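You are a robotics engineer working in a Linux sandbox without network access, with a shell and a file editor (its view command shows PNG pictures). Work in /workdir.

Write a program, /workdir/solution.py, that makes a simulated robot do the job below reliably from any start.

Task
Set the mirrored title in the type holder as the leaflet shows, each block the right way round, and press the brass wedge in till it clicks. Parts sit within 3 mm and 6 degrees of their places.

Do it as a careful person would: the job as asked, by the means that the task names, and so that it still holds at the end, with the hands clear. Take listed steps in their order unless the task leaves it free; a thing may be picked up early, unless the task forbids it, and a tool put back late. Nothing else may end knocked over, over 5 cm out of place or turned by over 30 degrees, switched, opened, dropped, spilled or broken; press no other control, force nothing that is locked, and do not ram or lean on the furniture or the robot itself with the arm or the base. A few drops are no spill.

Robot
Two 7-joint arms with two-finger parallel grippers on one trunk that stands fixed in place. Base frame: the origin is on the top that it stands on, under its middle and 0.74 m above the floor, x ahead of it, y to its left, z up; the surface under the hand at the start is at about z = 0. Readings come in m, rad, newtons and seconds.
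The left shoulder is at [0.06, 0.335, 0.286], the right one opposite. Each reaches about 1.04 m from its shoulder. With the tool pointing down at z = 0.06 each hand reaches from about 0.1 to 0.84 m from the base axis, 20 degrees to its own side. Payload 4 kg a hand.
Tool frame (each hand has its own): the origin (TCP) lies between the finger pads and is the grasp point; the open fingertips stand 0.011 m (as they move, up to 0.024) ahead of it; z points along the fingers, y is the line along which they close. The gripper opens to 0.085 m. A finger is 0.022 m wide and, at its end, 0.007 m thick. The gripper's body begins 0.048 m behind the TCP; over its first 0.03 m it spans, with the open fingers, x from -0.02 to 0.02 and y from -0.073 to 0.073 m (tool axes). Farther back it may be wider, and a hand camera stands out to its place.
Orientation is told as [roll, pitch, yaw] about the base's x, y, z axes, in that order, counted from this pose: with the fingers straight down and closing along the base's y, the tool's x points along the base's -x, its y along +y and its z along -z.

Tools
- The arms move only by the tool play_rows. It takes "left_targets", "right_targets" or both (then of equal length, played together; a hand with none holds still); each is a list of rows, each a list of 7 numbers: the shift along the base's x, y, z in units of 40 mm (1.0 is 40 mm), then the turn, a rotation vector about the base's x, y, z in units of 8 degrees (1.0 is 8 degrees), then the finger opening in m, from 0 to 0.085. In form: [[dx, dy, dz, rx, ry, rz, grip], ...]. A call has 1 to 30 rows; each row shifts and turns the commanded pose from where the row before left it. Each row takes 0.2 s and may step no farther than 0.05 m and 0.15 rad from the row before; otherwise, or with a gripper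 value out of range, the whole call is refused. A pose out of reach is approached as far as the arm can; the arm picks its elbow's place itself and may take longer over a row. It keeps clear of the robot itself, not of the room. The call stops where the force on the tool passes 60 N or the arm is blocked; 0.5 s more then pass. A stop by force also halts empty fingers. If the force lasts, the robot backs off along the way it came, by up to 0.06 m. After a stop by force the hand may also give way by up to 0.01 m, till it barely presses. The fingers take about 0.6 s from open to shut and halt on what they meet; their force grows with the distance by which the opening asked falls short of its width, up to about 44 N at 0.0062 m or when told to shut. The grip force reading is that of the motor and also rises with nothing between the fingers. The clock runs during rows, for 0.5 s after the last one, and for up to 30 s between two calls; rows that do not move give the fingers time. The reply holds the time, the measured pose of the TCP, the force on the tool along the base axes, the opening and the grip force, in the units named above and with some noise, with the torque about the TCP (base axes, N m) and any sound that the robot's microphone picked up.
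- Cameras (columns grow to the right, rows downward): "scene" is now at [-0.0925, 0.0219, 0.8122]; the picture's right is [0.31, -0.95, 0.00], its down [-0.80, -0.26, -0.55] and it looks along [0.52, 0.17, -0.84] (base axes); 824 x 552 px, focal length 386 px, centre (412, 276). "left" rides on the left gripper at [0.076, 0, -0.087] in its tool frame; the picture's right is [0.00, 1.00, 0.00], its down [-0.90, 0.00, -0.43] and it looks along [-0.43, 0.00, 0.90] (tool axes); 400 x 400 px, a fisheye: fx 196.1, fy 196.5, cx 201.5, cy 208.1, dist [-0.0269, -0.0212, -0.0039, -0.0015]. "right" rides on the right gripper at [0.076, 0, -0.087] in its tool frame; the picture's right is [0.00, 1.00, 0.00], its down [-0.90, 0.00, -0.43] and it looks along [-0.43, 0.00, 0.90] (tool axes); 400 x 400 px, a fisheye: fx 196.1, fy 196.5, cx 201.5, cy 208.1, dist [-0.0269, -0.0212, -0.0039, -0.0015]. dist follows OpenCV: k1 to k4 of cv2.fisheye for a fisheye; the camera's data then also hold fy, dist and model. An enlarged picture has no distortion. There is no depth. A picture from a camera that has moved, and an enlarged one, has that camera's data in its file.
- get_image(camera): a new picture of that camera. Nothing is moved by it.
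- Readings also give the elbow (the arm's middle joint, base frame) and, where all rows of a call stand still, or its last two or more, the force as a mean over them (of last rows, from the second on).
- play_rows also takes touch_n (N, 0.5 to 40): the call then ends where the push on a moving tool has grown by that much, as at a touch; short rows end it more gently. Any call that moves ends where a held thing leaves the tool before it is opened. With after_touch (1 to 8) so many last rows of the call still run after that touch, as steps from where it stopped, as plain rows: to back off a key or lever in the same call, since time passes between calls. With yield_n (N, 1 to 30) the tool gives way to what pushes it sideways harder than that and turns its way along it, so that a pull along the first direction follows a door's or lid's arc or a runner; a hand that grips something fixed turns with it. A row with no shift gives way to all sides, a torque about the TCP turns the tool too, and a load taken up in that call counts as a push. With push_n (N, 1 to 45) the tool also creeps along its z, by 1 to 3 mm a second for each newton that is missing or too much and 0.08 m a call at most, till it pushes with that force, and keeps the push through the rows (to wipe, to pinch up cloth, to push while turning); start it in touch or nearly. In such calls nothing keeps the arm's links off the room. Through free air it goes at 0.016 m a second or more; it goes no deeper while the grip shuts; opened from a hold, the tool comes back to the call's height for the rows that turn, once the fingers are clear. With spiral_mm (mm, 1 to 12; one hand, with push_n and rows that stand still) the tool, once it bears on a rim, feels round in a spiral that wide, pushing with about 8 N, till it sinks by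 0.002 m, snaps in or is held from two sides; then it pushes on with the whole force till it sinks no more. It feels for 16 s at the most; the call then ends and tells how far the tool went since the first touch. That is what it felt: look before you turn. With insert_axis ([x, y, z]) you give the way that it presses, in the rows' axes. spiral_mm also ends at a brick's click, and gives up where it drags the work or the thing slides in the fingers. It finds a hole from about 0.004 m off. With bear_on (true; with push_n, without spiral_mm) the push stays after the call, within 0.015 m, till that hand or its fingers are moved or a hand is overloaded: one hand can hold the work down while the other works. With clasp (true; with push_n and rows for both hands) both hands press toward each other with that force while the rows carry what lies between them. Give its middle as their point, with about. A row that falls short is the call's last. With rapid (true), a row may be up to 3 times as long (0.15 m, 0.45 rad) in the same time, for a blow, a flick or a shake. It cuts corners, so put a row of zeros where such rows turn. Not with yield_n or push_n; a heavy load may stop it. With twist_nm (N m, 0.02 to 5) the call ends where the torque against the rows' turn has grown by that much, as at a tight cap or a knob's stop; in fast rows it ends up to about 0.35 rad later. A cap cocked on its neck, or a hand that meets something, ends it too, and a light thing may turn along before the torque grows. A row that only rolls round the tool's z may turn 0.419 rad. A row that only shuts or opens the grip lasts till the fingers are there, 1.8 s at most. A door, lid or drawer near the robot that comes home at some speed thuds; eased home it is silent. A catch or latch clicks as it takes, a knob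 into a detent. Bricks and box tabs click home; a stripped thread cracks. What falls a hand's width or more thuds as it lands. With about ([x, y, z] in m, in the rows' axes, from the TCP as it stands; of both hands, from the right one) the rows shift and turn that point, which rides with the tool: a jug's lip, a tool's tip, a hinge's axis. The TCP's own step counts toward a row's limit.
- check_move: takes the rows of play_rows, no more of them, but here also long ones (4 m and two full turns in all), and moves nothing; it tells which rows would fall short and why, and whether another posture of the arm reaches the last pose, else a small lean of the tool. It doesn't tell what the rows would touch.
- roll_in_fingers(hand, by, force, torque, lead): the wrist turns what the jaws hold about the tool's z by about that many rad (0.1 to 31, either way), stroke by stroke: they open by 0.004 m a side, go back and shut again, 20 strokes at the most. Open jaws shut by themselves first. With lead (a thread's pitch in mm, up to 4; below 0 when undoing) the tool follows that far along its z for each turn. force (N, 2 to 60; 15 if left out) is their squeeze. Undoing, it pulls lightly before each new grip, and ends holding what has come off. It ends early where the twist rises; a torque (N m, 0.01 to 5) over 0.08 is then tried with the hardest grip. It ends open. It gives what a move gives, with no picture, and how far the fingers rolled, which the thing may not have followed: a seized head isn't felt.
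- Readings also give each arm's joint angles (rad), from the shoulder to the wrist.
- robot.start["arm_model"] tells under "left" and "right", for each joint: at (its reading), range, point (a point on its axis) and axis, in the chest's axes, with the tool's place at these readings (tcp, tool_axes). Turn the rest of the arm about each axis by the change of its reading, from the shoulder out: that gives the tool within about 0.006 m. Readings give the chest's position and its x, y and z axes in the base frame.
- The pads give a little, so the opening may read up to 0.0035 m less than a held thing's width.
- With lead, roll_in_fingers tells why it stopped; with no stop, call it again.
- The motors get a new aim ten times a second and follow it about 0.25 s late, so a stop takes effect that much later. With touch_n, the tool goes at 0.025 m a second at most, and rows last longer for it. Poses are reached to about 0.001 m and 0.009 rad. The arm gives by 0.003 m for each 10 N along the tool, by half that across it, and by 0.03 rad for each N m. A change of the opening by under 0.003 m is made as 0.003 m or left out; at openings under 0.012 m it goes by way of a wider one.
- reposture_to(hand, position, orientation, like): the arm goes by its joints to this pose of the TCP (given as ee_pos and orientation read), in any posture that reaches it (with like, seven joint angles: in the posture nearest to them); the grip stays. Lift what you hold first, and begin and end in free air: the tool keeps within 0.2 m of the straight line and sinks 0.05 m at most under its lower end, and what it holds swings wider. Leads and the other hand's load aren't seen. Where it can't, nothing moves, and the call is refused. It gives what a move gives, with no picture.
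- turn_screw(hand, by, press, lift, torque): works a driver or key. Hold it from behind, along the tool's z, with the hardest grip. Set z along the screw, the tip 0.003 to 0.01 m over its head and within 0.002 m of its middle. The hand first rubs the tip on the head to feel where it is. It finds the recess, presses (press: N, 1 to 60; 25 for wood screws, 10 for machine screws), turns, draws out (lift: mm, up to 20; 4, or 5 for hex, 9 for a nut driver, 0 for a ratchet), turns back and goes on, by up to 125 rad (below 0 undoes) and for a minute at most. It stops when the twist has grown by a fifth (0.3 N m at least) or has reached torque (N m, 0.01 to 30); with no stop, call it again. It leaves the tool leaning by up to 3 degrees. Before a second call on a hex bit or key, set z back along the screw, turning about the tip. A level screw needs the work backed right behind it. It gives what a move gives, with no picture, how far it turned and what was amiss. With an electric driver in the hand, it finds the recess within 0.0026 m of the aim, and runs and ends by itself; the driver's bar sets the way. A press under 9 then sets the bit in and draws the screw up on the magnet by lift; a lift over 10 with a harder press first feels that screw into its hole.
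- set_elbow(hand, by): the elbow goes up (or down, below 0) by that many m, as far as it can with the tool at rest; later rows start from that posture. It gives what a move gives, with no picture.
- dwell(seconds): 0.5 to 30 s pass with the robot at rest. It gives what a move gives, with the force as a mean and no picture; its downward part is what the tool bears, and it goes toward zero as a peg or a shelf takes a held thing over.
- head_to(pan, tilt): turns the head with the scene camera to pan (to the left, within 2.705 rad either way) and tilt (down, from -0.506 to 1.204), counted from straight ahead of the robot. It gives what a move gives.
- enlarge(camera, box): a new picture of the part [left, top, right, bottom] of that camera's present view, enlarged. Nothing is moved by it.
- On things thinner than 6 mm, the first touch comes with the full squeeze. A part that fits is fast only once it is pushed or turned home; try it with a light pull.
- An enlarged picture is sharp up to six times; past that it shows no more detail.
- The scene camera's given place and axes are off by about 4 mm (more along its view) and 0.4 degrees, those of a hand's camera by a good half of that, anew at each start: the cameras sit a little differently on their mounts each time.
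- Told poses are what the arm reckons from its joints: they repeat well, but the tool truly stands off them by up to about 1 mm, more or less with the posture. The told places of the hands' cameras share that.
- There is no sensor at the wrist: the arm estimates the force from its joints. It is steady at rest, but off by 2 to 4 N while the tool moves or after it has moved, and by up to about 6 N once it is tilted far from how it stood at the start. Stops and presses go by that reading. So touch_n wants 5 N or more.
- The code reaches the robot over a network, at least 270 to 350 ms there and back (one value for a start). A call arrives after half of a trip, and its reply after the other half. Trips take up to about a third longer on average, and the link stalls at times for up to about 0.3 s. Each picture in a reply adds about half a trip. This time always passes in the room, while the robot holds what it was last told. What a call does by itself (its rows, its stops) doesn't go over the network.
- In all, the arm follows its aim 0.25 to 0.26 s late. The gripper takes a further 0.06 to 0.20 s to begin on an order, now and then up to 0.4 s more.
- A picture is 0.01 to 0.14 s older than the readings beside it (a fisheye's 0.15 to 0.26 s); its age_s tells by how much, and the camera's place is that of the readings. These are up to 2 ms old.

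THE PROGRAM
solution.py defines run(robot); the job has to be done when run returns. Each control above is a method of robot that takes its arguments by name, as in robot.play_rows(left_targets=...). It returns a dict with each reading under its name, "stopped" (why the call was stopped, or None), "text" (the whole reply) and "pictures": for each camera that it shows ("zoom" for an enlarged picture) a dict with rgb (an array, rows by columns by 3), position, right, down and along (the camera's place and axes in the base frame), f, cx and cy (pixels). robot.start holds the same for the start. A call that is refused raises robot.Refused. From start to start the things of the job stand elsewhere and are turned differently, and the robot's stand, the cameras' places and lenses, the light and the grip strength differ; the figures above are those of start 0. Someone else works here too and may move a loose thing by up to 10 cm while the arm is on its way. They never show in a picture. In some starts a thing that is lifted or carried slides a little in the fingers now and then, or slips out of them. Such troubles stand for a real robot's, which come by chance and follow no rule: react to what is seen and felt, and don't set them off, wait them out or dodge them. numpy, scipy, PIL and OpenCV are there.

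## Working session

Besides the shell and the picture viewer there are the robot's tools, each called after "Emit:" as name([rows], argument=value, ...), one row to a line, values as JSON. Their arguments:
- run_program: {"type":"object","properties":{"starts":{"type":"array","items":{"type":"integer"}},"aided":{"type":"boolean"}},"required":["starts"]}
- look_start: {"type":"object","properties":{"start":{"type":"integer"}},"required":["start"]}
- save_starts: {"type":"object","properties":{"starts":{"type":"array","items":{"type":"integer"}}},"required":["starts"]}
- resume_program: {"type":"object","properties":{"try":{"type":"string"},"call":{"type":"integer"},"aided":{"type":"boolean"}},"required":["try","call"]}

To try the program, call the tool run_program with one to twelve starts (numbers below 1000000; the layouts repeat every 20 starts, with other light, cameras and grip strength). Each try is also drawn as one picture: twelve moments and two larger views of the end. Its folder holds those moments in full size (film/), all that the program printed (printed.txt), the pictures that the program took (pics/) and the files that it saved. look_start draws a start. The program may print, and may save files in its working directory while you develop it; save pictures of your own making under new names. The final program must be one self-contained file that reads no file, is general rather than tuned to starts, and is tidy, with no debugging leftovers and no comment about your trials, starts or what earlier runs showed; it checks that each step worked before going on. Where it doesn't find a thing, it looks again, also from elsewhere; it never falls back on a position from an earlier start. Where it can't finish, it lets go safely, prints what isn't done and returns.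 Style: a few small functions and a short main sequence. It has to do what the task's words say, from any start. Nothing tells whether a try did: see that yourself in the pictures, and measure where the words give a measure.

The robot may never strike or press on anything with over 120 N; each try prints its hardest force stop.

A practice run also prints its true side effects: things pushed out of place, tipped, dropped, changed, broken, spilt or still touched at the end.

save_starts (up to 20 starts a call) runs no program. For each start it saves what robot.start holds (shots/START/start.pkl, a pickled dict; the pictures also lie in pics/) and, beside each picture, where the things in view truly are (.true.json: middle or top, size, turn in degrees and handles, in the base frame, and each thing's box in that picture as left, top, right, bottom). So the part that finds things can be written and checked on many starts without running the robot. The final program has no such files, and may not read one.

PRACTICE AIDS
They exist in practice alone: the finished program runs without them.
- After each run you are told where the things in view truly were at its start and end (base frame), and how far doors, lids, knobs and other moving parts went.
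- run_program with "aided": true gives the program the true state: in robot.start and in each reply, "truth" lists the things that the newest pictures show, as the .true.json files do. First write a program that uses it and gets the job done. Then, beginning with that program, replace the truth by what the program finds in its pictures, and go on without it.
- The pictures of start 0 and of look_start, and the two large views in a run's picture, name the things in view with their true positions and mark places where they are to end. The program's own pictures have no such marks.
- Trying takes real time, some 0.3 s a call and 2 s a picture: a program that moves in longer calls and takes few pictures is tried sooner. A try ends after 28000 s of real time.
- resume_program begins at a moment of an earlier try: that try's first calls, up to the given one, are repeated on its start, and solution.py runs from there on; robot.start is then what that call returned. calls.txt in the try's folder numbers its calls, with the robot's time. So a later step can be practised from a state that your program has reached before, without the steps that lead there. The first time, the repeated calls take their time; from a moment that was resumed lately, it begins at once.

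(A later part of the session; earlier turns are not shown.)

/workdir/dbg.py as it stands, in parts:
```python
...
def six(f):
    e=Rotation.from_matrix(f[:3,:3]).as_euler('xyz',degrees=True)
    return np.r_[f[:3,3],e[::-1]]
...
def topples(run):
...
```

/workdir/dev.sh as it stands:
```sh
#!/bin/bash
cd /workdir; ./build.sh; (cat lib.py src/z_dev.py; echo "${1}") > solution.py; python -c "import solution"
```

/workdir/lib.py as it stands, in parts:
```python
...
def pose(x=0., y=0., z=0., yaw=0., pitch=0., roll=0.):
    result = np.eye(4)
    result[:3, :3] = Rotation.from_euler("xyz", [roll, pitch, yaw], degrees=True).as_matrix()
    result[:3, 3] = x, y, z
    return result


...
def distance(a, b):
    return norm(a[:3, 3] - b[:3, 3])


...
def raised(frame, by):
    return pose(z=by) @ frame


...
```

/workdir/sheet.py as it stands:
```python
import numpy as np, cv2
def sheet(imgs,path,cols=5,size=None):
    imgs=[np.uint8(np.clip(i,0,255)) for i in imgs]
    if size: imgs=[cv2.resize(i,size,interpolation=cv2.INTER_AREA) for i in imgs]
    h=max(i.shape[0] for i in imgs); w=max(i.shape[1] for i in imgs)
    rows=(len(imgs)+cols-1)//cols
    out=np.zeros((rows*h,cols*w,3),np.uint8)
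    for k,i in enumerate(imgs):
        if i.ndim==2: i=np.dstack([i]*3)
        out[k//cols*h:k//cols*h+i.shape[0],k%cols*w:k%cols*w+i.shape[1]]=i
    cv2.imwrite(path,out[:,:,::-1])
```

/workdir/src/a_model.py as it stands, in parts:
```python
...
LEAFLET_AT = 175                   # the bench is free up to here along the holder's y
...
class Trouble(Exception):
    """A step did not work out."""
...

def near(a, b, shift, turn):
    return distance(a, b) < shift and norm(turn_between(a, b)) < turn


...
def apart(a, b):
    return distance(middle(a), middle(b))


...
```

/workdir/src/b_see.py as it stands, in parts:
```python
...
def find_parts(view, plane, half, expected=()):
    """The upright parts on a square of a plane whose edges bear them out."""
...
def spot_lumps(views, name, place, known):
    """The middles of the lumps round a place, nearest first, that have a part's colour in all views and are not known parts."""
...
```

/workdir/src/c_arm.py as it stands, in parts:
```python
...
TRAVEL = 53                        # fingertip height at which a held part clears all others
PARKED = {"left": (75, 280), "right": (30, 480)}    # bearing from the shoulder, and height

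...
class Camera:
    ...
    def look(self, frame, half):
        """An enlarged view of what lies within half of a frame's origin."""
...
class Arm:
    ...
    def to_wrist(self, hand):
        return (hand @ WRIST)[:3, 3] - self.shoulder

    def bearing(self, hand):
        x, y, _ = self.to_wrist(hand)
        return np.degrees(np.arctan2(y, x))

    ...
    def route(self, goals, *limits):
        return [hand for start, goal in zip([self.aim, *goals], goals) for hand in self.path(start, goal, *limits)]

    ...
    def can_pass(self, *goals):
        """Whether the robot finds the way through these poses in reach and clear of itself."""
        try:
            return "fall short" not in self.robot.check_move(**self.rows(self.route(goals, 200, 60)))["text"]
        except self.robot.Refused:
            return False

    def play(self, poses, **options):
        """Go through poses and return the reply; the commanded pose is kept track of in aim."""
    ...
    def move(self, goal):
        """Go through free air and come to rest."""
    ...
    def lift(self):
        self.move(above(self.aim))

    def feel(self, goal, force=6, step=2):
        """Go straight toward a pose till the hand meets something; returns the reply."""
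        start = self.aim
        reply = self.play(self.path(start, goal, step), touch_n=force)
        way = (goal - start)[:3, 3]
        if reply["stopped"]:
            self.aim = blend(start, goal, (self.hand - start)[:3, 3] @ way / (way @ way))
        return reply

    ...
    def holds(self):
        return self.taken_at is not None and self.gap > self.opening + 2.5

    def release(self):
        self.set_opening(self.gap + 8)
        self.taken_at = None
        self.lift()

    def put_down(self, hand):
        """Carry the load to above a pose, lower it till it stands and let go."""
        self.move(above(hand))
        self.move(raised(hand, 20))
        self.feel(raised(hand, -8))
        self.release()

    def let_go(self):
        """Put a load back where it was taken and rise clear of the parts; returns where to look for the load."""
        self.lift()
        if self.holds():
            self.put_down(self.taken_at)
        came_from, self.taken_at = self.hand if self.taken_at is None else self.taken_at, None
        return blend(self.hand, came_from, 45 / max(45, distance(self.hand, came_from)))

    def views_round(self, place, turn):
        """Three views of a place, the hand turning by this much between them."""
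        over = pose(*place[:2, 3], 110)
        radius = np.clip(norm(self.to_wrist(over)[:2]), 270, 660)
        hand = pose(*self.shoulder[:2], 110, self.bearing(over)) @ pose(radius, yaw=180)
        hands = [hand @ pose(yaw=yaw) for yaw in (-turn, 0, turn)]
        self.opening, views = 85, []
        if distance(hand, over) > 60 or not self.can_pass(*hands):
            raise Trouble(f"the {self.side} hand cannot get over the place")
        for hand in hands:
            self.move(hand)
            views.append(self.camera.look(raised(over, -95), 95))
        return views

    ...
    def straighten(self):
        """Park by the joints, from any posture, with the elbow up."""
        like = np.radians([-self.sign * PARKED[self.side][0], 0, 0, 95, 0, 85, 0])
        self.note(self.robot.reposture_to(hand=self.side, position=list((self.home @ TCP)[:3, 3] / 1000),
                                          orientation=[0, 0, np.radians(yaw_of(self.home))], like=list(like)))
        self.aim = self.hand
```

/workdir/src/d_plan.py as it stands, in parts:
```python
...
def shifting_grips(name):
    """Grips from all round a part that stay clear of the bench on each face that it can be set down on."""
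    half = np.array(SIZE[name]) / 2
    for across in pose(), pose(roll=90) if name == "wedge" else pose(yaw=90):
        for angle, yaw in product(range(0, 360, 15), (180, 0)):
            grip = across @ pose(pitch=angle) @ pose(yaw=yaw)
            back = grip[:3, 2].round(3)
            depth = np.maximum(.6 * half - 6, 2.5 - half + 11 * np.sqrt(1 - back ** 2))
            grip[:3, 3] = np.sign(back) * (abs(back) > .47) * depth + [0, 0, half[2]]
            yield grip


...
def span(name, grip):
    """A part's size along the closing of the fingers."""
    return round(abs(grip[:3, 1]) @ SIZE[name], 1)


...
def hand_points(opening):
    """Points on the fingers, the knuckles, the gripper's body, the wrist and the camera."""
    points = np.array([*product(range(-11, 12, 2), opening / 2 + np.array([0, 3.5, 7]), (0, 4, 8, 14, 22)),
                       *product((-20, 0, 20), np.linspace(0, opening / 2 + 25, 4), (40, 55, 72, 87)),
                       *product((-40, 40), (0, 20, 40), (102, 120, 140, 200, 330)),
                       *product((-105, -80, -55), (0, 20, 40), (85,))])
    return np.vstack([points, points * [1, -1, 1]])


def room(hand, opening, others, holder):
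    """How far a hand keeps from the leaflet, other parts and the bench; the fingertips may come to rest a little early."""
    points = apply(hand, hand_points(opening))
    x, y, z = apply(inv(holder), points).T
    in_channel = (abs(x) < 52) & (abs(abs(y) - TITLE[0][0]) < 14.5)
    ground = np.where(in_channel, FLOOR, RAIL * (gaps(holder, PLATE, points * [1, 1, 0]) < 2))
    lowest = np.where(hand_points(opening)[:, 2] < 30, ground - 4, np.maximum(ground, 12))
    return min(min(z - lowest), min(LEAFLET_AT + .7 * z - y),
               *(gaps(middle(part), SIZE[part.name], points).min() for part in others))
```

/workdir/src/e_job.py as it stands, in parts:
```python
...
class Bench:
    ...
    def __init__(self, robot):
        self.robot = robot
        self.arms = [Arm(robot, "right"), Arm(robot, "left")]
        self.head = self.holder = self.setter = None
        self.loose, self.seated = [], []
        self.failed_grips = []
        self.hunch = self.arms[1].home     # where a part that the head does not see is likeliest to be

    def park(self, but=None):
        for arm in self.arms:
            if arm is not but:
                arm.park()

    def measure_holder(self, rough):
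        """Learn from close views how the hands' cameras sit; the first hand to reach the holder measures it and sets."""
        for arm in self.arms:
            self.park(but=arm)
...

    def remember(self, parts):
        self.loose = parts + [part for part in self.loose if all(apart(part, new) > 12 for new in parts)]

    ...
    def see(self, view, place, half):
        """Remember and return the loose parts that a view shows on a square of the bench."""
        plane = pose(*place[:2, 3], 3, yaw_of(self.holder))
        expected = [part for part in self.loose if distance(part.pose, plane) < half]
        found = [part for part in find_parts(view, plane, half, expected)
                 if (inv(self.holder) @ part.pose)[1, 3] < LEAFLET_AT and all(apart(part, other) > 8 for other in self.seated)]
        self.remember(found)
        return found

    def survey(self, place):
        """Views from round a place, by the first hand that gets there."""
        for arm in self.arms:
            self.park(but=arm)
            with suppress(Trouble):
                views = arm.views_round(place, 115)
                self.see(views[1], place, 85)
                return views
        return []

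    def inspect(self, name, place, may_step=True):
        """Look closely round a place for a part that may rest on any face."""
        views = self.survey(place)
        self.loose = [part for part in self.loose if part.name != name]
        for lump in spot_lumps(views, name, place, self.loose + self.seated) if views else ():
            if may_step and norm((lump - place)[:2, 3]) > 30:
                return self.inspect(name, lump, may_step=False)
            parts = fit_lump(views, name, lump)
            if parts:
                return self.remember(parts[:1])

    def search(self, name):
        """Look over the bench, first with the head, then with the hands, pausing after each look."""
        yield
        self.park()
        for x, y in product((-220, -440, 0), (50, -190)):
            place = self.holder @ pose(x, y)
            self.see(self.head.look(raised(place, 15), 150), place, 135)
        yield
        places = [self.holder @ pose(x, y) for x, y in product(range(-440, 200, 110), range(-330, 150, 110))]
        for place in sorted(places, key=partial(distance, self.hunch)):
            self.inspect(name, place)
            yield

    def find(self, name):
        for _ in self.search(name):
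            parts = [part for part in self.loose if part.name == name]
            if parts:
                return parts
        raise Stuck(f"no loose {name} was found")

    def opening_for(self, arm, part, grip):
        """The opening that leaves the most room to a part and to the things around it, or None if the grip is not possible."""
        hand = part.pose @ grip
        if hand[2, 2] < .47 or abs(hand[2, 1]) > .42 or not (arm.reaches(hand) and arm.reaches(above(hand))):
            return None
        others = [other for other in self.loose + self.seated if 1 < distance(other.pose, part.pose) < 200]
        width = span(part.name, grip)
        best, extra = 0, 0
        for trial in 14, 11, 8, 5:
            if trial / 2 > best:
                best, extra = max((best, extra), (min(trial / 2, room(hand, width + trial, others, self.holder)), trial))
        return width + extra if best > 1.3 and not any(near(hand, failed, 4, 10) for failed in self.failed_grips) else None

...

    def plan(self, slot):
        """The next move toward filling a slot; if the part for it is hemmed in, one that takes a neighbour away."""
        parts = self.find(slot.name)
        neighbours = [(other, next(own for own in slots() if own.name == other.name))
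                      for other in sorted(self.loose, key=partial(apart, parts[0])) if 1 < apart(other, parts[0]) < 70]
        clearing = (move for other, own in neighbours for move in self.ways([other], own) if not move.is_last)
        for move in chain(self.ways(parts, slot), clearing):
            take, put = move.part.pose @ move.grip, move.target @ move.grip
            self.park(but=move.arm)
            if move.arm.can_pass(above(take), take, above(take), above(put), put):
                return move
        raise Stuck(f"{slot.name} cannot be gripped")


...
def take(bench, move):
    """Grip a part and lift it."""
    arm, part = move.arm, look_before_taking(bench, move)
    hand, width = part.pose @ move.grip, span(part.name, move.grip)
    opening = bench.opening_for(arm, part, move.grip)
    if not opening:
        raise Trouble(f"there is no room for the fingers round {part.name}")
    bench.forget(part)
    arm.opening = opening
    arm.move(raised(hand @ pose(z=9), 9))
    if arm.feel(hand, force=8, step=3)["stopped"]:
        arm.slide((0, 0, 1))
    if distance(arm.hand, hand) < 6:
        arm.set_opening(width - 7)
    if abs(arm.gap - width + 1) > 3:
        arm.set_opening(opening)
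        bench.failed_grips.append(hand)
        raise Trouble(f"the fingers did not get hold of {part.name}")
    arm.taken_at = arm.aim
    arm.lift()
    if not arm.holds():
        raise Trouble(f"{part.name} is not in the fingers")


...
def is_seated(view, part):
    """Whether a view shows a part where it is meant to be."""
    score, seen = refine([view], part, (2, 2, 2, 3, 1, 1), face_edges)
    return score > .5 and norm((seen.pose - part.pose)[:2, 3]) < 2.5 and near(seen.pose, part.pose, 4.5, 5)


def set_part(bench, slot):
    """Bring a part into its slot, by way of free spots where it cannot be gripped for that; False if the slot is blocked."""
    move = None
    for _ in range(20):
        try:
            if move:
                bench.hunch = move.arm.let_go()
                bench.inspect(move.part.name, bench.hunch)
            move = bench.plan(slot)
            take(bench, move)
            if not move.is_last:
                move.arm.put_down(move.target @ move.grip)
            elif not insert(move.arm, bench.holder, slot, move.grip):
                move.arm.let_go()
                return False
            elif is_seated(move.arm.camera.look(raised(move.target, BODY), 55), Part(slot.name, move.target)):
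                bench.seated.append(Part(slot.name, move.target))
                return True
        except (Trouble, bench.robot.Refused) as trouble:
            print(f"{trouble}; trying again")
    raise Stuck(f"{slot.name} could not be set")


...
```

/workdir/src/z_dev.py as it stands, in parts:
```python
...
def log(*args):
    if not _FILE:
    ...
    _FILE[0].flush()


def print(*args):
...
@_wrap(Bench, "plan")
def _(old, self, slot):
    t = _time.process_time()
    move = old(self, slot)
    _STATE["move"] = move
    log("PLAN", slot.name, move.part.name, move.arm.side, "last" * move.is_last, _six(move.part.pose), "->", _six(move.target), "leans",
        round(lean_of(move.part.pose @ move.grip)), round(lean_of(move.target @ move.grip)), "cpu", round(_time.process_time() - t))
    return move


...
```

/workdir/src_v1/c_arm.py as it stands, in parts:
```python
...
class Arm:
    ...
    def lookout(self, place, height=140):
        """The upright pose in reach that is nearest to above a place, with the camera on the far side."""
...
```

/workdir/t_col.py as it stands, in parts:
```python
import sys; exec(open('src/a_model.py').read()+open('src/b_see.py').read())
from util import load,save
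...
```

View /workdir/runs/017_start15/film.png

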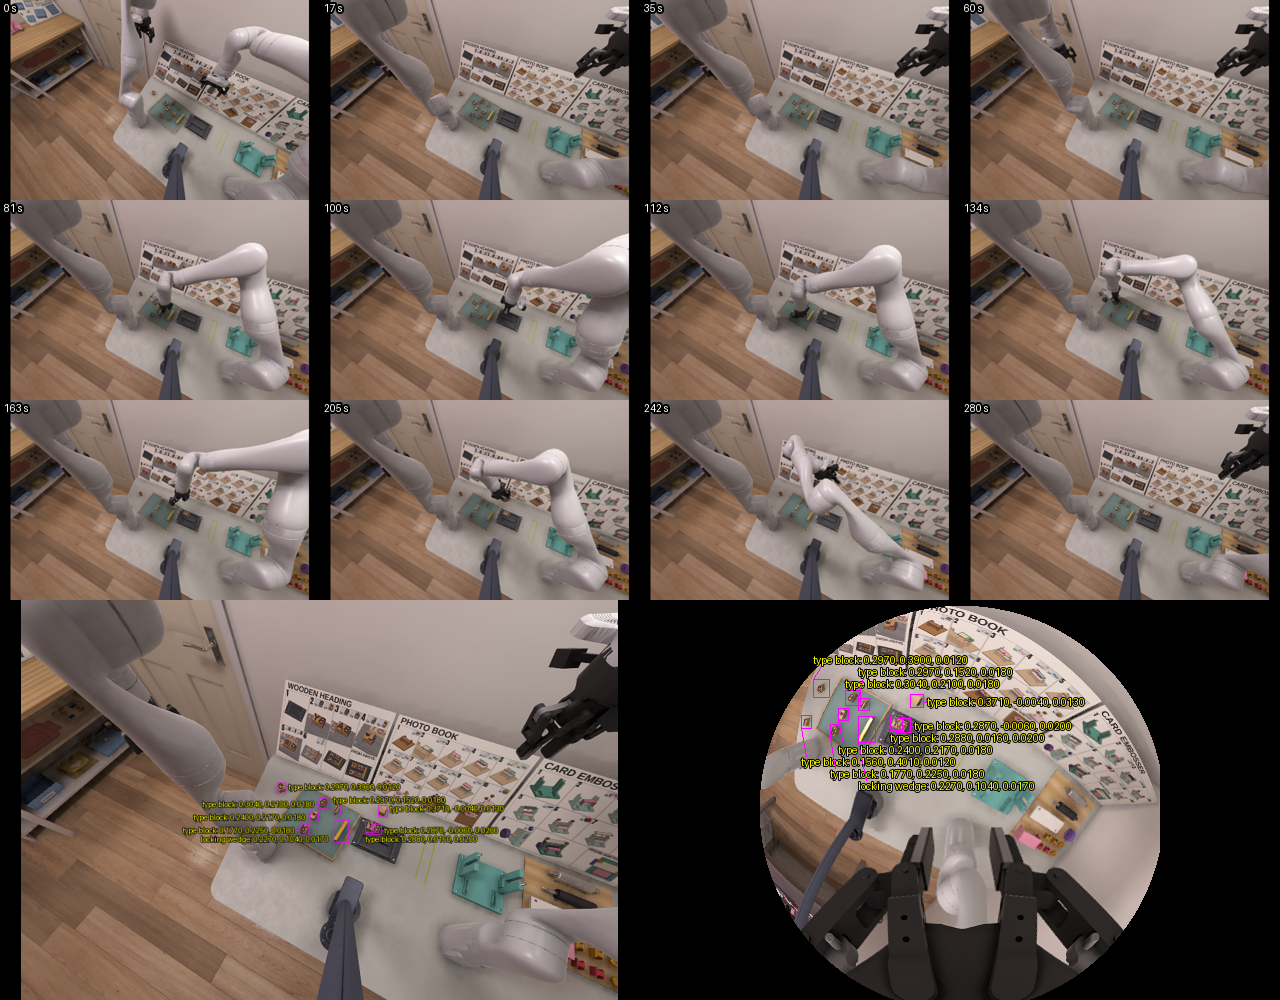

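```bash
cd /workdir && awk '$1>=700 && $1<=860' runs/017_start4/log.txt | sed 's/np.float64//' | cut -c1-200; cat > t15.py <<'E'
import sys
from dbg import *
r=sys.argv[1]; T=topples(r); ims=[]
for i in map(int,sys.argv[2:]):
    t=T[i]; print(i,t['name'],[(p.name,six(p.pose)[:4].round().tolist()) for p in t['loose'] if distance(p.pose,t['place'])<170])
    ims+=[v.rgb*1.2 for v in t['views']]
sheet(ims,'v/a.png',3)
E
python t15.py 017_start4 8
```

```text
   702    lumps I [371.0, 46.0] [[363.0, 63.0, 27.0]]
   702    stray I [([367.6, 55.2, 21.1, -146.2, 0.5, 90.1], (0.87))]
   715 PLAN I I right  [367.6, 55.2, 21.1, -146.2, 0.5, 90.1] -> [350.8, 122.9, 3.0, -45.2, 0.0, 0.0] leans 60 30 cpu 2
   723    hover [0.0, 1.4, 0.6, 0.0, 1.0, -0.0]
   728    feel 8 [-1.3, 2.4, 5.0] stopped in row 6 (right hand): 
   731 the fingers did not get hold of I; trying again
   746    lumps I [358.0, 68.0] [[362.0, 64.0, 29.0]]
   746    stray I [([367.7, 55.1, 20.9, 35.2, -0.0, -90.0], (0.86))]
   763 PLAN I I right  [367.7, 55.1, 20.9, -144.8, 0.0, 90.0] -> [350.8, 122.9, 3.0, 89.8, -0.0, -0.0] leans 30 60 cpu 3
   772    hover [-0.3, -0.2, -0.5, -0.0, -0.3, 0.0]
   772 there is no room for the fingers round I; trying again
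   792    lumps I [360.0, 66.0] [[362.0, 64.0, 29.0]]
   792    stray I [([367.7, 55.1, 21.7, -145.6, 0.2, 90.0], (0.86))]
   808 PLAN I I right  [367.7, 55.1, 21.7, -145.6, 0.2, 90.0] -> [350.8, 122.9, 3.0, 89.8, -0.0, -0.0] leans 30 60 cpu 2
   816    hover [-0.1, -0.8, -0.5, 0.0, 0.9, 0.0]
   816 there is no room for the fingers round I; trying again
   836    lumps I [360.0, 66.0] [[362.0, 63.0, 29.0]]
   836    stray I [([367.8, 54.9, 20.9, -145.0, 0.1, 90.3], (0.84))]
   851 PLAN I I right  [367.8, 54.9, 20.9, -145.0, 0.1, 90.3] -> [350.8, 122.9, 3.0, 89.8, -0.0, -0.0] leans 30 60 cpu 2
   858    hover [-0.2, -0.0, -0.0, -0.0, 0.0, 0.0]
   858 there is no room for the fingers round I; trying again
8 I [('wedge', [345.0, 48.0, 5.0, -45.0])]
```

View /workdir/v/a.png

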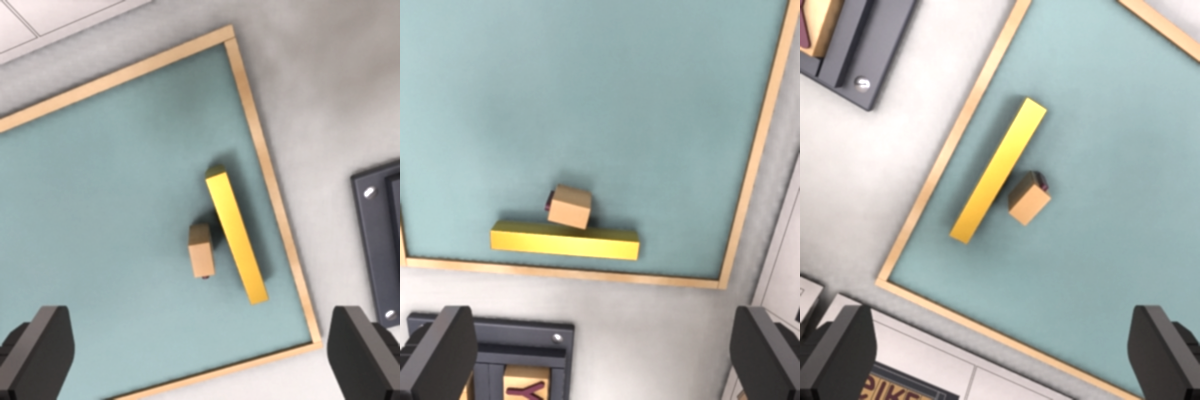

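```bash
cd /workdir && python - <<'E'
c=open('src/c_arm.py').read()
c=c.replace('''PARKED = {''','''LOOKOUT = 110                      # and at which the open hand clears them however they lie
PARKED = {''')
c=c.replace('''        self.lift()
        if self.holds():
            self.put_down(self.taken_at)
''','''        self.rise()
        if self.holds():
            self.put_down(self.taken_at)
''')
c=c.replace('''    def feel(self''','''    def rise(self):
        """Go straight up to the lookout's height, or as far as the arm gets."""
        if self.aim[2, 3] < LOOKOUT:
            self.play(self.route([raised(self.aim, LOOKOUT - self.aim[2, 3])]))

    def feel(self''')
c=c.replace('''            self.lift()
            self.straighten()''','''            self.rise()
            self.straighten()''')
c=c.replace('''        over = pose(*place[:2, 3], 110)
''','''        over = pose(*place[:2, 3], LOOKOUT)
''').replace("pose(*self.shoulder[:2], 110, self.bearing(over))","pose(*self.shoulder[:2], LOOKOUT, self.bearing(over))").replace("self.camera.look(raised(over, -95), 95)","self.camera.look(pose(*place[:2, 3], 15), 95)")
open('src/c_arm.py','w').write(c)
d=open('src/d_plan.py').read()
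d=d.replace('''                       *product((-20, 0, 20), np.linspace''','''                       *product((-12, 0, 12), opening / 2 + np.array([0, 7, 14]), (30,)),
                       *product((-20, 0, 20), np.linspace''')
d=d.replace("[:, 2] < 30, ground","[:, 2] < 35, ground")
open('src/d_plan.py','w').write(d)
e=open('src/e_job.py').read()
e=e.replace("def opening_for(self, arm, part, grip):","def opening_for(self, arm, part, grip, margin=1.8):").replace("if best > 1.3 and","if best > margin and")
e=e.replace('''    opening = bench.opening_for(arm, part, move.grip)
    if not opening:
''','''    opening = bench.opening_for(arm, part, move.grip, margin=1)
    if not opening:
        bench.failed_grips.append(hand)
''')
open('src/e_job.py','w').write(e)
E
./dev.sh 'CHAOS.update(wedge=[35,0], R=[45], I=[45])'
cat > lg.sh <<'E'
#!/bin/bash
# condensed log of a run
grep -v "seated.*True\|feel 6\|grip \|calibrate\|hover\|feel 8.*None" /workdir/runs/$1/log.txt | sed 's/np.float64//; s/; the commanded.*//' | awk -v a=${2:-0} -v b=${3:-99999} '$1>=a && $1<=b' | cut -c1-190
E
chmod +x lg.sh
```

```text
(no output)
```

Emit:
run_program(starts=[4,15], aided=true)

```text
start 4: the program ran to its end; ended at 476 s after 222 calls; force stops 0; side effects: none; picture: runs/018_start4/film.png
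truly, at the start (base frame, m): type block middle [0.37, 0.076, 0.018], turned 27.0 degrees; type block middle [0.47, 0.086, 0.018], turned -138.0 degrees; type block middle [0.465, 0.172, 0.018], turned -136.0 degrees; type block middle [0.338, 0.134, 0.018], turned -136.0 degrees; type block middle [0.407, 0.141, 0.018], turned 47.0 degrees; type block middle [0.372, 0.285, 0.012], turned -39.0 degrees; type block middle [0.378, 0.199, 0.018], turned -78.0 degrees; type block middle [0.429, 0.044, 0.018], turned -133.0 degrees; type block middle [0.55, 0.226, 0.012], turned 169.0 degrees; locking wedge middle [0.344, 0.049, 0.017], turned -134.0 degrees; leaflet middle [0.618, 0.004, 0.133], turned -135.0 degrees; type board middle [0.41, 0.116, 0.005], turned -134.0 degrees; leaflet middle [0.314, -0.3, 0.133], turned -135.0 degrees
truly, at the end (base frame, m): type block middle [0.251, -0.015, 0.02], turned -135.0 degrees; type block middle [0.201, -0.065, 0.02], turned -134.0 degrees; type block middle [0.218, -0.047, 0.02], turned -135.0 degrees; type block middle [0.235, -0.031, 0.02], turned -135.0 degrees; type block middle [0.213, 0.026, 0.02], turned -135.0 degrees; type block middle [0.201, 0.013, 0.02], turned -135.0 degrees; type block middle [0.187, 0.0, 0.02], turned -135.0 degrees; type block middle [0.161, -0.029, 0.019], turned 125.0 degrees; type block middle [0.55, 0.226, 0.012], turned 169.0 degrees; locking wedge middle [0.344, 0.049, 0.017], turned -134.0 degrees; leaflet middle [0.314, -0.3, 0.133], turned -135.0 degrees
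CHAOS drop of R; trying again
CHAOS drop of I; trying again
Not finished: I cannot be gripped

start 15: the program ran to its end; ended at 782 s after 349 calls; force stops 0; side effects: none; picture: runs/018_start15/film.png
truly, at the start (base frame, m): type block middle [0.233, 0.16, 0.018], turned 86.0 degrees; type block middle [0.304, 0.21, 0.018], turned -101.0 degrees; type block middle [0.273, 0.255, 0.018], turned 165.0 degrees; type block middle [0.187, 0.168, 0.018], turned -125.0 degrees; type block middle [0.24, 0.217, 0.018], turned -93.0 degrees; type block middle [0.156, 0.401, 0.012], turned 100.0 degrees; type block middle [0.177, 0.225, 0.018], turned 84.0 degrees; type block middle [0.297, 0.152, 0.018], turned -96.0 degrees; type block middle [0.297, 0.39, 0.012], turned 136.0 degrees; locking wedge middle [0.227, 0.104, 0.017], turned -97.0 degrees; leaflet middle [0.534, -0.14, 0.133], turned -90.0 degrees; type board middle [0.238, 0.197, 0.005], turned -97.0 degrees; leaflet middle [0.534, 0.29, 0.133], turned -90.0 degrees; tie ribbon middle [0.264, -0.195, 0.001]; door lever middle [0.672, 0.911, 0.281], turned to -0.0 degrees (shut 0.0, open 40.0)
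truly, at the end (base frame, m): type block middle [0.287, 0.016, 0.02], turned -90.0 degrees; type block middle [0.288, -0.053, 0.02], turned -90.0 degrees; type block middle [0.288, -0.03, 0.02], turned -90.0 degrees; type block middle [0.288, -0.006, 0.02], turned -90.0 degrees; type block middle [0.233, 0.019, 0.02], turned -90.0 degrees; type block middle [0.156, 0.401, 0.012], turned 100.0 degrees; type block middle [0.177, 0.225, 0.018], turned 84.0 degrees; type block middle [0.297, 0.152, 0.018], turned -96.0 degrees; type block middle [0.297, 0.39, 0.012], turned 136.0 degrees; locking wedge middle [0.227, 0.104, 0.017], turned -97.0 degrees
truly, parts that move: door lever turns from 0 (shut) to 40 (open) degrees: -0 at the start, -0 to -0 on the way, -0 at the end
Not finished: no loose L was found
```

```bash
cd /workdir && ./lg.sh 018_start4 300; echo; ./lg.sh 018_start15 200 | head -30; python t15.py 018_start4 -1
```

```text
   315 CHAOS drop of R; trying again
   332    lumps R [336.0, 163.0] [[400.0, 139.0, 19.0]]
   352    lumps R [400.0, 139.0] [[400.0, 138.0, 19.0]]
   352    stray R [([401.1, 139.4, 6.6, 111.4, 0.3, 0.1], (0.97))]
   352 PLAN R R right last [401.1, 139.4, 6.6, 111.4, 0.3, 0.1] -> [187.8, -0.6, 8.0, -135.2, 0.0, 0.0] leans 0 0 cpu 0
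   393 PLAN I I right last [433.9, 43.2, 1.1, 46.9, -0.0, -0.0] -> [176.1, -12.2, 8.0, -135.2, 0.0, 0.0] leans 0 0 cpu 0
   419 CHAOS drop of I; trying again
   440    lumps I [246.0, 11.0] [[164.0, -29.0, 22.0]]
   461    lumps I [164.0, -29.0] [[160.0, -29.0, 20.0]]
   461    stray I [([151.3, -34.5, 19.1, 134.9, -72.3, 74.6], (0.7))]
   476 Not finished: I cannot be gripped

   243    lumps L [263.0, 416.0] [[272.0, 498.0, 33.0], [204.0, 482.0, 18.0]]
   264    lumps L [272.0, 498.0] [[238.0, 540.0, 38.0]]
   264    stray L []
   292    lumps L [373.0, 415.0] [[332.0, 501.0, 39.0]]
   313    lumps L [332.0, 501.0] [[295.0, 546.0, 38.0]]
   313    stray L []
   342    lumps L [262.0, 306.0] []
   365    lumps L [372.0, 305.0] []
   384    lumps L [152.0, 196.0] []
   406    lumps L [262.0, 196.0] []
   428    lumps L [372.0, 195.0] []
   447    lumps L [151.0, 86.0] []
   466    lumps L [41.0, 87.0] []
   487    lumps L [261.0, 86.0] []
   505    lumps L [-69.0, 87.0] [[-152.0, 87.0, 36.0]]
   524    lumps L [-152.0, 87.0] [[-200.0, 85.0, 39.0]]
   524    stray L []
   552    lumps L [371.0, 85.0] [[452.0, 33.0, 30.0]]
   572    lumps L [452.0, 33.0] []
   590    lumps L [151.0, -24.0] []
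   612    lumps L [261.0, -24.0] []
   633    lumps L [371.0, -25.0] [[453.0, 16.0, 31.0]]
   653    lumps L [453.0, 16.0] []
   672    lumps L [150.0, -134.0] []
   712    lumps L [260.0, -134.0] []
   752    lumps L [370.0, -135.0] [[453.0, -155.0, 40.0]]
   772    lumps L [453.0, -155.0] [[457.0, -160.0, 30.0]]
   772    stray L []
   772 Not finished: no loose L was found
-1 I [('Y', [251.0, -16.0, 8.0, -135.0]), ('B', [235.0, -31.0, 8.0, -135.0]), ('A', [218.0, -48.0, 8.0, -135.0]), ('B', [201.0, -65.0, 8.0, -135.0]), ('heart', [214.0, 25.0, 8.0, -135.0]), ('L', [202.0, 13.0, 8.0, -135.0]), ('R', [188.0, -1.0, 8.0, -135.0])]
```

View /workdir/v/a.png

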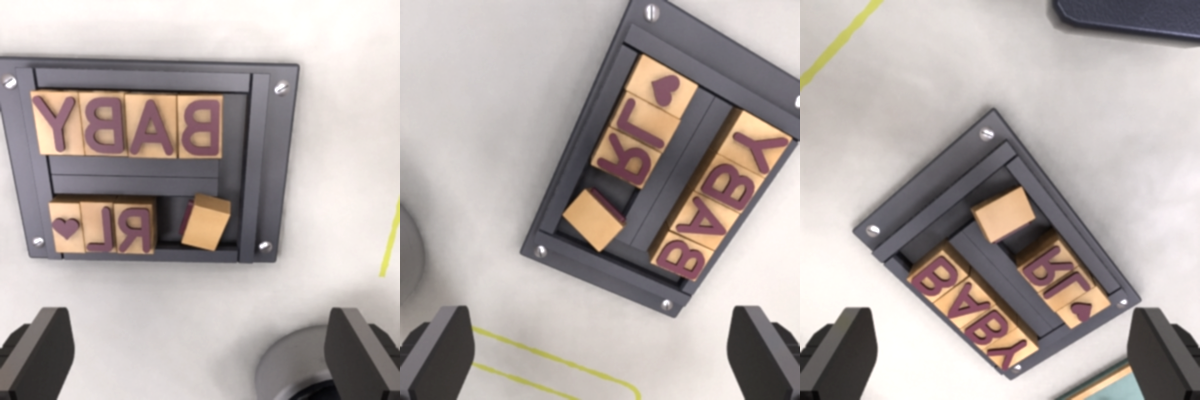

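View /workdir/runs/018_start15/film.png

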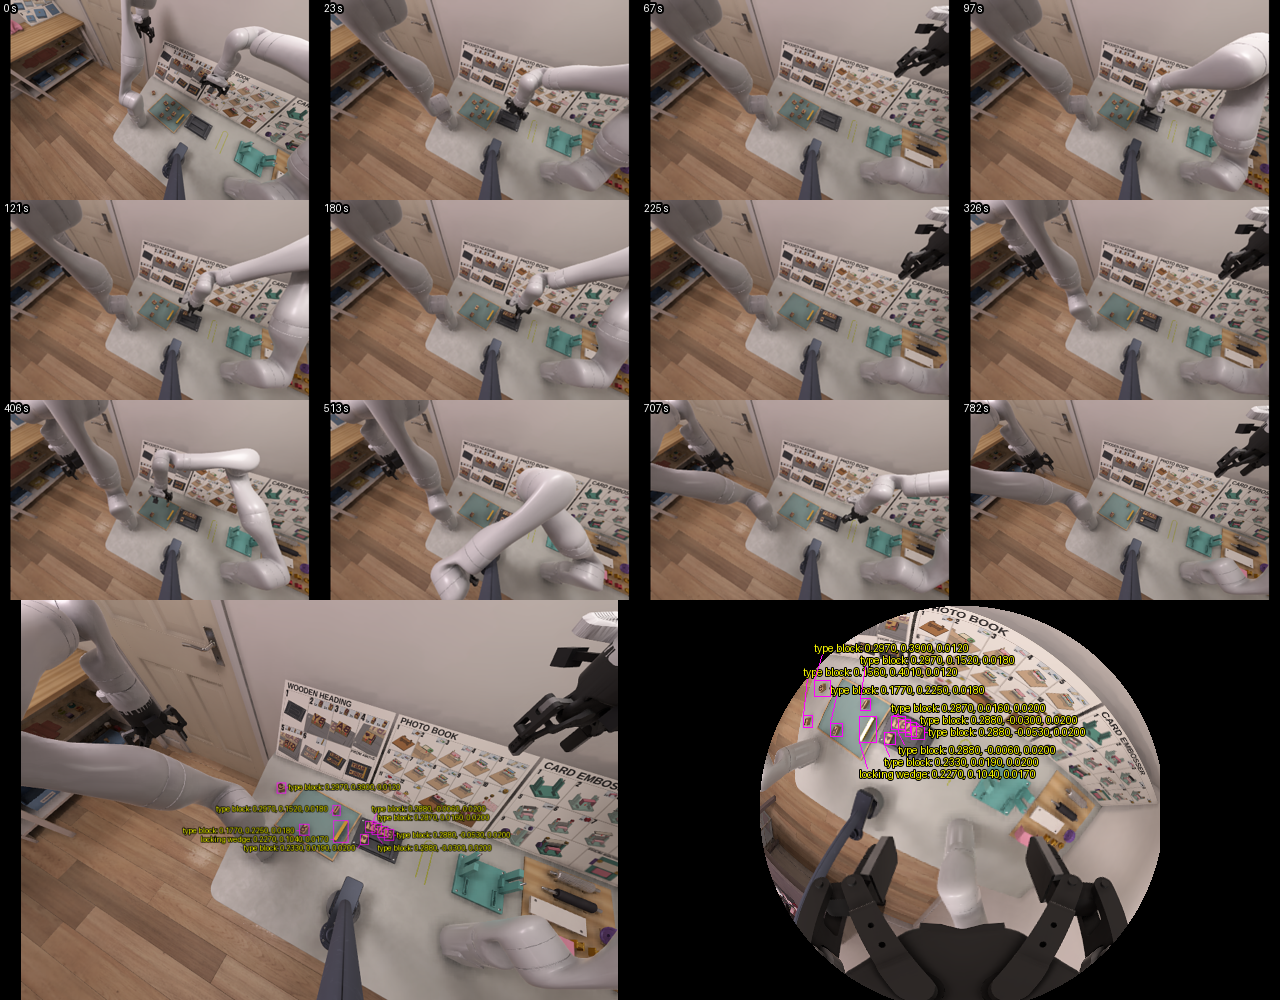

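```bash
cd /workdir && python - <<'E'
c=open('src/c_arm.py').read()
i=c.index('    def views_round'); j=c.index('    def park')
c=c[:i]+'''    def lookout(self, place):
        """The upright pose in reach that is nearest to above a place, with the camera on the far side."""
        over = pose(*place[:2, 3])
        radius = np.clip(norm(self.to_wrist(over)[:2]), 270, 660)
        return pose(*self.shoulder[:2], LOOKOUT, self.bearing(over)) @ pose(radius, yaw=180)

    def views_round(self, place, turn):
        """Three views of a place, the hand turning by this much between them."""
        hands = [self.lookout(place) @ pose(yaw=yaw) for yaw in (-turn, 0, turn)]
        self.opening, views = 85, []
        if apart_on_bench(hands[0], place) > 150 or not self.can_pass(*hands):
            raise Trouble(f"the {self.side} hand cannot get near the place")
        for hand in hands:
            self.move(hand)
            views.append(self.camera.look(pose(*place[:2, 3], 15), 95))
        return views

'''.replace("apart_on_bench","level_distance")+c[j:]
open('src/c_arm.py','w').write(c)
a=open('src/a_model.py').read()
a=a.replace('''def near(a''','''def level_distance(a, b):
    return norm(a[:2, 3] - b[:2, 3])


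def near(a''')
open('src/a_model.py','w').write(a)
d=open('src/d_plan.py').read()
d=d.replace('''    for across in pose(), pose(roll=90) if name == "wedge" else pose(yaw=90):
        for angle, yaw in product(range(0, 360, 15), (180, 0)):
            grip = across @ pose(pitch=angle) @ pose(yaw=yaw)
            back = grip[:3, 2].round(3)
            depth = np.maximum(.6 * half - 6, 2.5 - half + 11 * np.sqrt(1 - back ** 2))
            grip[:3, 3] = np.sign(back) * (abs(back) > .47) * depth + [0, 0, half[2]]
            yield grip
''','''    for across, angle, yaw in product((pose(), pose(yaw=90), pose(roll=90)), range(0, 360, 15), (180, 0)):
        grip = across @ pose(pitch=angle) @ pose(yaw=yaw)
        back = grip[:3, 2].round(3)
        depth = np.maximum(.6 * half - 6, 2.5 - half + 11 * np.sqrt(1 - back ** 2))
        grip[:3, 3] = np.sign(back) * (abs(back) > .47) * depth + [0, 0, half[2]]
        if span(name, grip) < 70:
            yield grip
''')
open('src/d_plan.py','w').write(d)
e=open('src/e_job.py').read()
e=e.replace('''        self.hunch = self.arms[1].home     # where a part that the head does not see is likeliest to be
''','')
e=e.replace('''        for arm in self.arms:
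            self.park(but=arm)
            with suppress(Trouble):
                views = arm.views_round(place, 115)
                self.see(views[1], place, 85)
                return views
''','''        for arm in sorted(self.arms, key=lambda arm: level_distance(arm.lookout(place), place) // 40):
            self.park(but=arm)
            with suppress(Trouble):
                views = arm.views_round(place, 115)
                for view in views:
                    self.see(view, place, 85)
                return views
''').replace('"""Views from round a place, by the first hand that gets there."""','"""Views from round a place, by the hand that gets nearest."""')
e=e.replace('''        found = [part for part in find_parts(view, plane, half, expected)
                 if (inv(self.holder) @ part.pose)[1, 3] < LEAFLET_AT and all(apart(part, other) > 8 for other in self.seated)]
''','''        found = [part for part in find_parts(view, plane, half, expected)
                 if self.before_leaflet(part.pose) and all(apart(part, other) > 8 for other in self.seated)]
''')
e=e.replace('''    def remember(self, parts):''','''    def before_leaflet(self, place):
        return (inv(self.holder) @ place)[1, 3] < LEAFLET_AT

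    def remember(self, parts):''')
e=e.replace('''        for lump in spot_lumps(views, name, place, self.loose + self.seated) if views else ():
            if may_step and norm((lump - place)[:2, 3]) > 30:
''','''        lumps = spot_lumps(views, name, place, self.loose + self.seated) if views else []
        for lump in filter(self.before_leaflet, lumps):
            if may_step and level_distance(lump, place) > 30:
''')
e=e.replace("def search(self, name):","def search(self, name, hunch):").replace("partial(distance, self.hunch)","partial(distance, hunch)")
e=e.replace('"""Look over the bench, first with the head, then with the hands, pausing after each look."""','"""Look over the bench with the head, then with the hands from a likely place outward, pausing after each look."""')
e=e.replace("def find(self, name):\n        for _ in self.search(name):","def find(self, name, hunch):\n        for _ in self.search(name, hunch):")
e=e.replace("def plan(self, slot):","def plan(self, slot, parts):").replace("        parts = self.find(slot.name)\n","")
e=e.replace('''    move = None
    for _ in range(20):''','''    move, hunch = None, bench.arms[1].home      # the left arm hides the bench there from the head
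    for _ in range(20):''')
e=e.replace("bench.hunch = move.arm.let_go()","hunch = move.arm.let_go()").replace("move.part.name, bench.hunch)","move.part.name, hunch)")
e=e.replace("move = bench.plan(slot)","move = bench.plan(slot, bench.find(slot.name, hunch))")
e=e.replace("norm((seen.pose - part.pose)[:2, 3]) < 2.5","level_distance(seen.pose, part.pose) < 2.5")
open('src/e_job.py','w').write(e)
z=open('src/z_dev.py').read()
z=z.replace("def _(old, self, slot):","def _(old, self, slot, parts):").replace("move = old(self, slot)","move = old(self, slot, parts)")
open('src/z_dev.py','w').write(z)
E
./dev.sh 'CHAOS.update(wedge=[35,0])'
```

```text
(no output)
```

Emit:
run_program(starts=[15,3,9], aided=true)

```text
start 15: the program ran to its end; ended at 1724 s after 759 calls; force stops 0; side effects: none; picture: runs/019_start15/film.png
truly, at the start (base frame, m): type block middle [0.233, 0.16, 0.018], turned 86.0 degrees; type block middle [0.304, 0.21, 0.018], turned -101.0 degrees; type block middle [0.273, 0.255, 0.018], turned 165.0 degrees; type block middle [0.187, 0.168, 0.018], turned -125.0 degrees; type block middle [0.24, 0.217, 0.018], turned -93.0 degrees; type block middle [0.156, 0.401, 0.012], turned 100.0 degrees; type block middle [0.177, 0.225, 0.018], turned 84.0 degrees; type block middle [0.297, 0.152, 0.018], turned -96.0 degrees; type block middle [0.297, 0.39, 0.012], turned 136.0 degrees; locking wedge middle [0.227, 0.104, 0.017], turned -97.0 degrees; leaflet middle [0.534, -0.14, 0.133], turned -90.0 degrees; type board middle [0.238, 0.197, 0.005], turned -97.0 degrees; leaflet middle [0.534, 0.29, 0.133], turned -90.0 degrees; tie ribbon middle [0.264, -0.195, 0.001]; door lever middle [0.672, 0.911, 0.281], turned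 to -0.0 degrees (shut 0.0, open 40.0)
truly, at the end (base frame, m): type block middle [0.288, 0.016, 0.02], turned -90.0 degrees; type block middle [0.287, -0.053, 0.02], turned -90.0 degrees; type block middle [0.287, -0.03, 0.02], turned -90.0 degrees; type block middle [0.287, -0.006, 0.02], turned -90.0 degrees; type block middle [0.233, 0.02, 0.02], turned -90.0 degrees; type block middle [0.233, 0.002, 0.02], turned -90.0 degrees; type block middle [0.233, -0.017, 0.02], turned -90.0 degrees; type block middle [0.233, -0.034, 0.02], turned 90.0 degrees; type block middle [0.232, -0.052, 0.02], turned -90.0 degrees; locking wedge middle [0.26, -0.072, 0.02], turned -90.0 degrees
truly, parts that move: door lever turns from 0 (shut) to 40 (open) degrees: -0 at the start, -0 to -0 on the way, -0 at the end
stopped in row 4 (right hand): the held thing left the tool; the commanded pose is now the
stopped in row 5 (left hand): the held thing left the tool; the commanded pose is now the 
the fingers did not get hold of L; trying again
stopped in row 6 (right hand): the held thing left the tool; the commanded pose is now the
the right hand does not get there; trying again
CHAOS drop of wedge; trying again
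Not finished: no loose wedge was found

start 3: the program ran to its end; ended at 638 s after 281 calls; force stops 0; side effects: none; picture: runs/019_start3/film.png
truly, at the start (base frame, m): type block middle [0.355, 0.055, 0.018], turned 47.0 degrees; type block middle [0.442, 0.049, 0.018], turned -140.0 degrees; type block middle [0.439, 0.135, 0.018], turned -138.0 degrees; type block middle [0.28, 0.096, 0.018], turned 138.0 degrees; type block middle [0.397, 0.095, 0.018], turned -132.0 degrees; type block middle [0.266, 0.358, 0.012], turned -121.0 degrees; type block middle [0.353, 0.141, 0.018], turned 45.0 degrees; type block middle [0.4, 0.009, 0.018], turned -135.0 degrees; type block middle [0.464, 0.253, 0.012], turned -148.0 degrees; locking wedge middle [0.315, 0.016, 0.017], turned -136.0 degrees; leaflet middle [0.582, -0.031, 0.133], turned -135.0 degrees; type board middle [0.383, 0.081, 0.005], turned -136.0 degrees; leaflet middle [0.278, -0.335, 0.133], turned -135.0 degrees
truly, at the end (base frame, m): type block middle [0.215, -0.05, 0.02], turned -135.0 degrees; type block middle [0.166, -0.1, 0.02], turned -136.0 degrees; type block middle [0.182, -0.083, 0.02], turned -135.0 degrees; type block middle [0.199, -0.066, 0.02], turned -135.0 degrees; type block middle [0.179, -0.01, 0.02], turned -135.0 degrees; type block middle [0.166, -0.022, 0.02], turned -135.0 degrees; type block middle [0.152, -0.035, 0.02], turned -135.0 degrees; type block middle [0.14, -0.047, 0.02], turned 45.0 degrees; type block middle [0.128, -0.06, 0.02], turned -135.0 degrees; locking wedge middle [0.133, -0.093, 0.02], turned -134.0 degrees; leaflet middle [0.278, -0.335, 0.133], turned -135.0 degrees
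CHAOS drop of wedge; trying again
Not finished: wedge cannot be gripped

start 9: the program ran to its end; ended at 835 s after 350 calls; force stops 0; side effects: none; picture: runs/019_start9/film.png
truly, at the start (base frame, m): type block middle [0.338, 0.25, 0.018], turned 52.0 degrees; type block middle [0.424, 0.252, 0.018], turned -135.0 degrees; type block middle [0.413, 0.338, 0.018], turned -133.0 degrees; type block middle [0.276, 0.297, 0.018], turned 42.0 degrees; type block middle [0.376, 0.294, 0.018], turned -127.0 degrees; type block middle [0.379, 0.398, 0.018], turned 60.0 degrees; type block middle [0.327, 0.336, 0.018], turned 50.0 degrees; type block middle [0.39, 0.189, 0.018], turned 48.0 degrees; type block middle [0.588, 0.253, 0.012], turned 134.0 degrees; locking wedge middle [0.301, 0.208, 0.017], turned -131.0 degrees; type board middle [0.362, 0.279, 0.005], turned -131.0 degrees; leaflet middle [0.653, 0.04, 0.133], turned -135.0 degrees; leaflet middle [0.349, -0.264, 0.133], turned -135.0 degrees; tie ribbon middle [0.119, -0.113, 0.001]
truly, at the end (base frame, m): type block middle [0.286, 0.02, 0.02], turned -135.0 degrees; type block middle [0.27, 0.004, 0.02], turned -135.0 degrees; type block middle [0.253, -0.012, 0.02], turned -135.0 degrees; type block middle [0.237, -0.029, 0.02], turned -135.0 degrees; type block middle [0.249, 0.061, 0.02], turned -135.0 degrees; type block middle [0.236, 0.049, 0.02], turned -135.0 degrees; type block middle [0.223, 0.035, 0.02], turned -135.0 degrees; type block middle [0.21, 0.023, 0.02], turned 44.0 degrees; type block middle [0.197, 0.01, 0.02], turned -135.0 degrees; locking wedge middle [0.167, 0.045, 0.006], turned 140.0 degrees; leaflet middle [0.349, -0.264, 0.133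], turned -135.0 degrees
stopped in row 4 (right hand): the held thing left the tool; the commanded pose is now the
stopped in row 26 (left hand): the held thing left the tool; the commanded pose is now the
CHAOS drop of wedge; trying again
CHAOS drop of wedge; trying again
Not finished: wedge cannot be gripped
```

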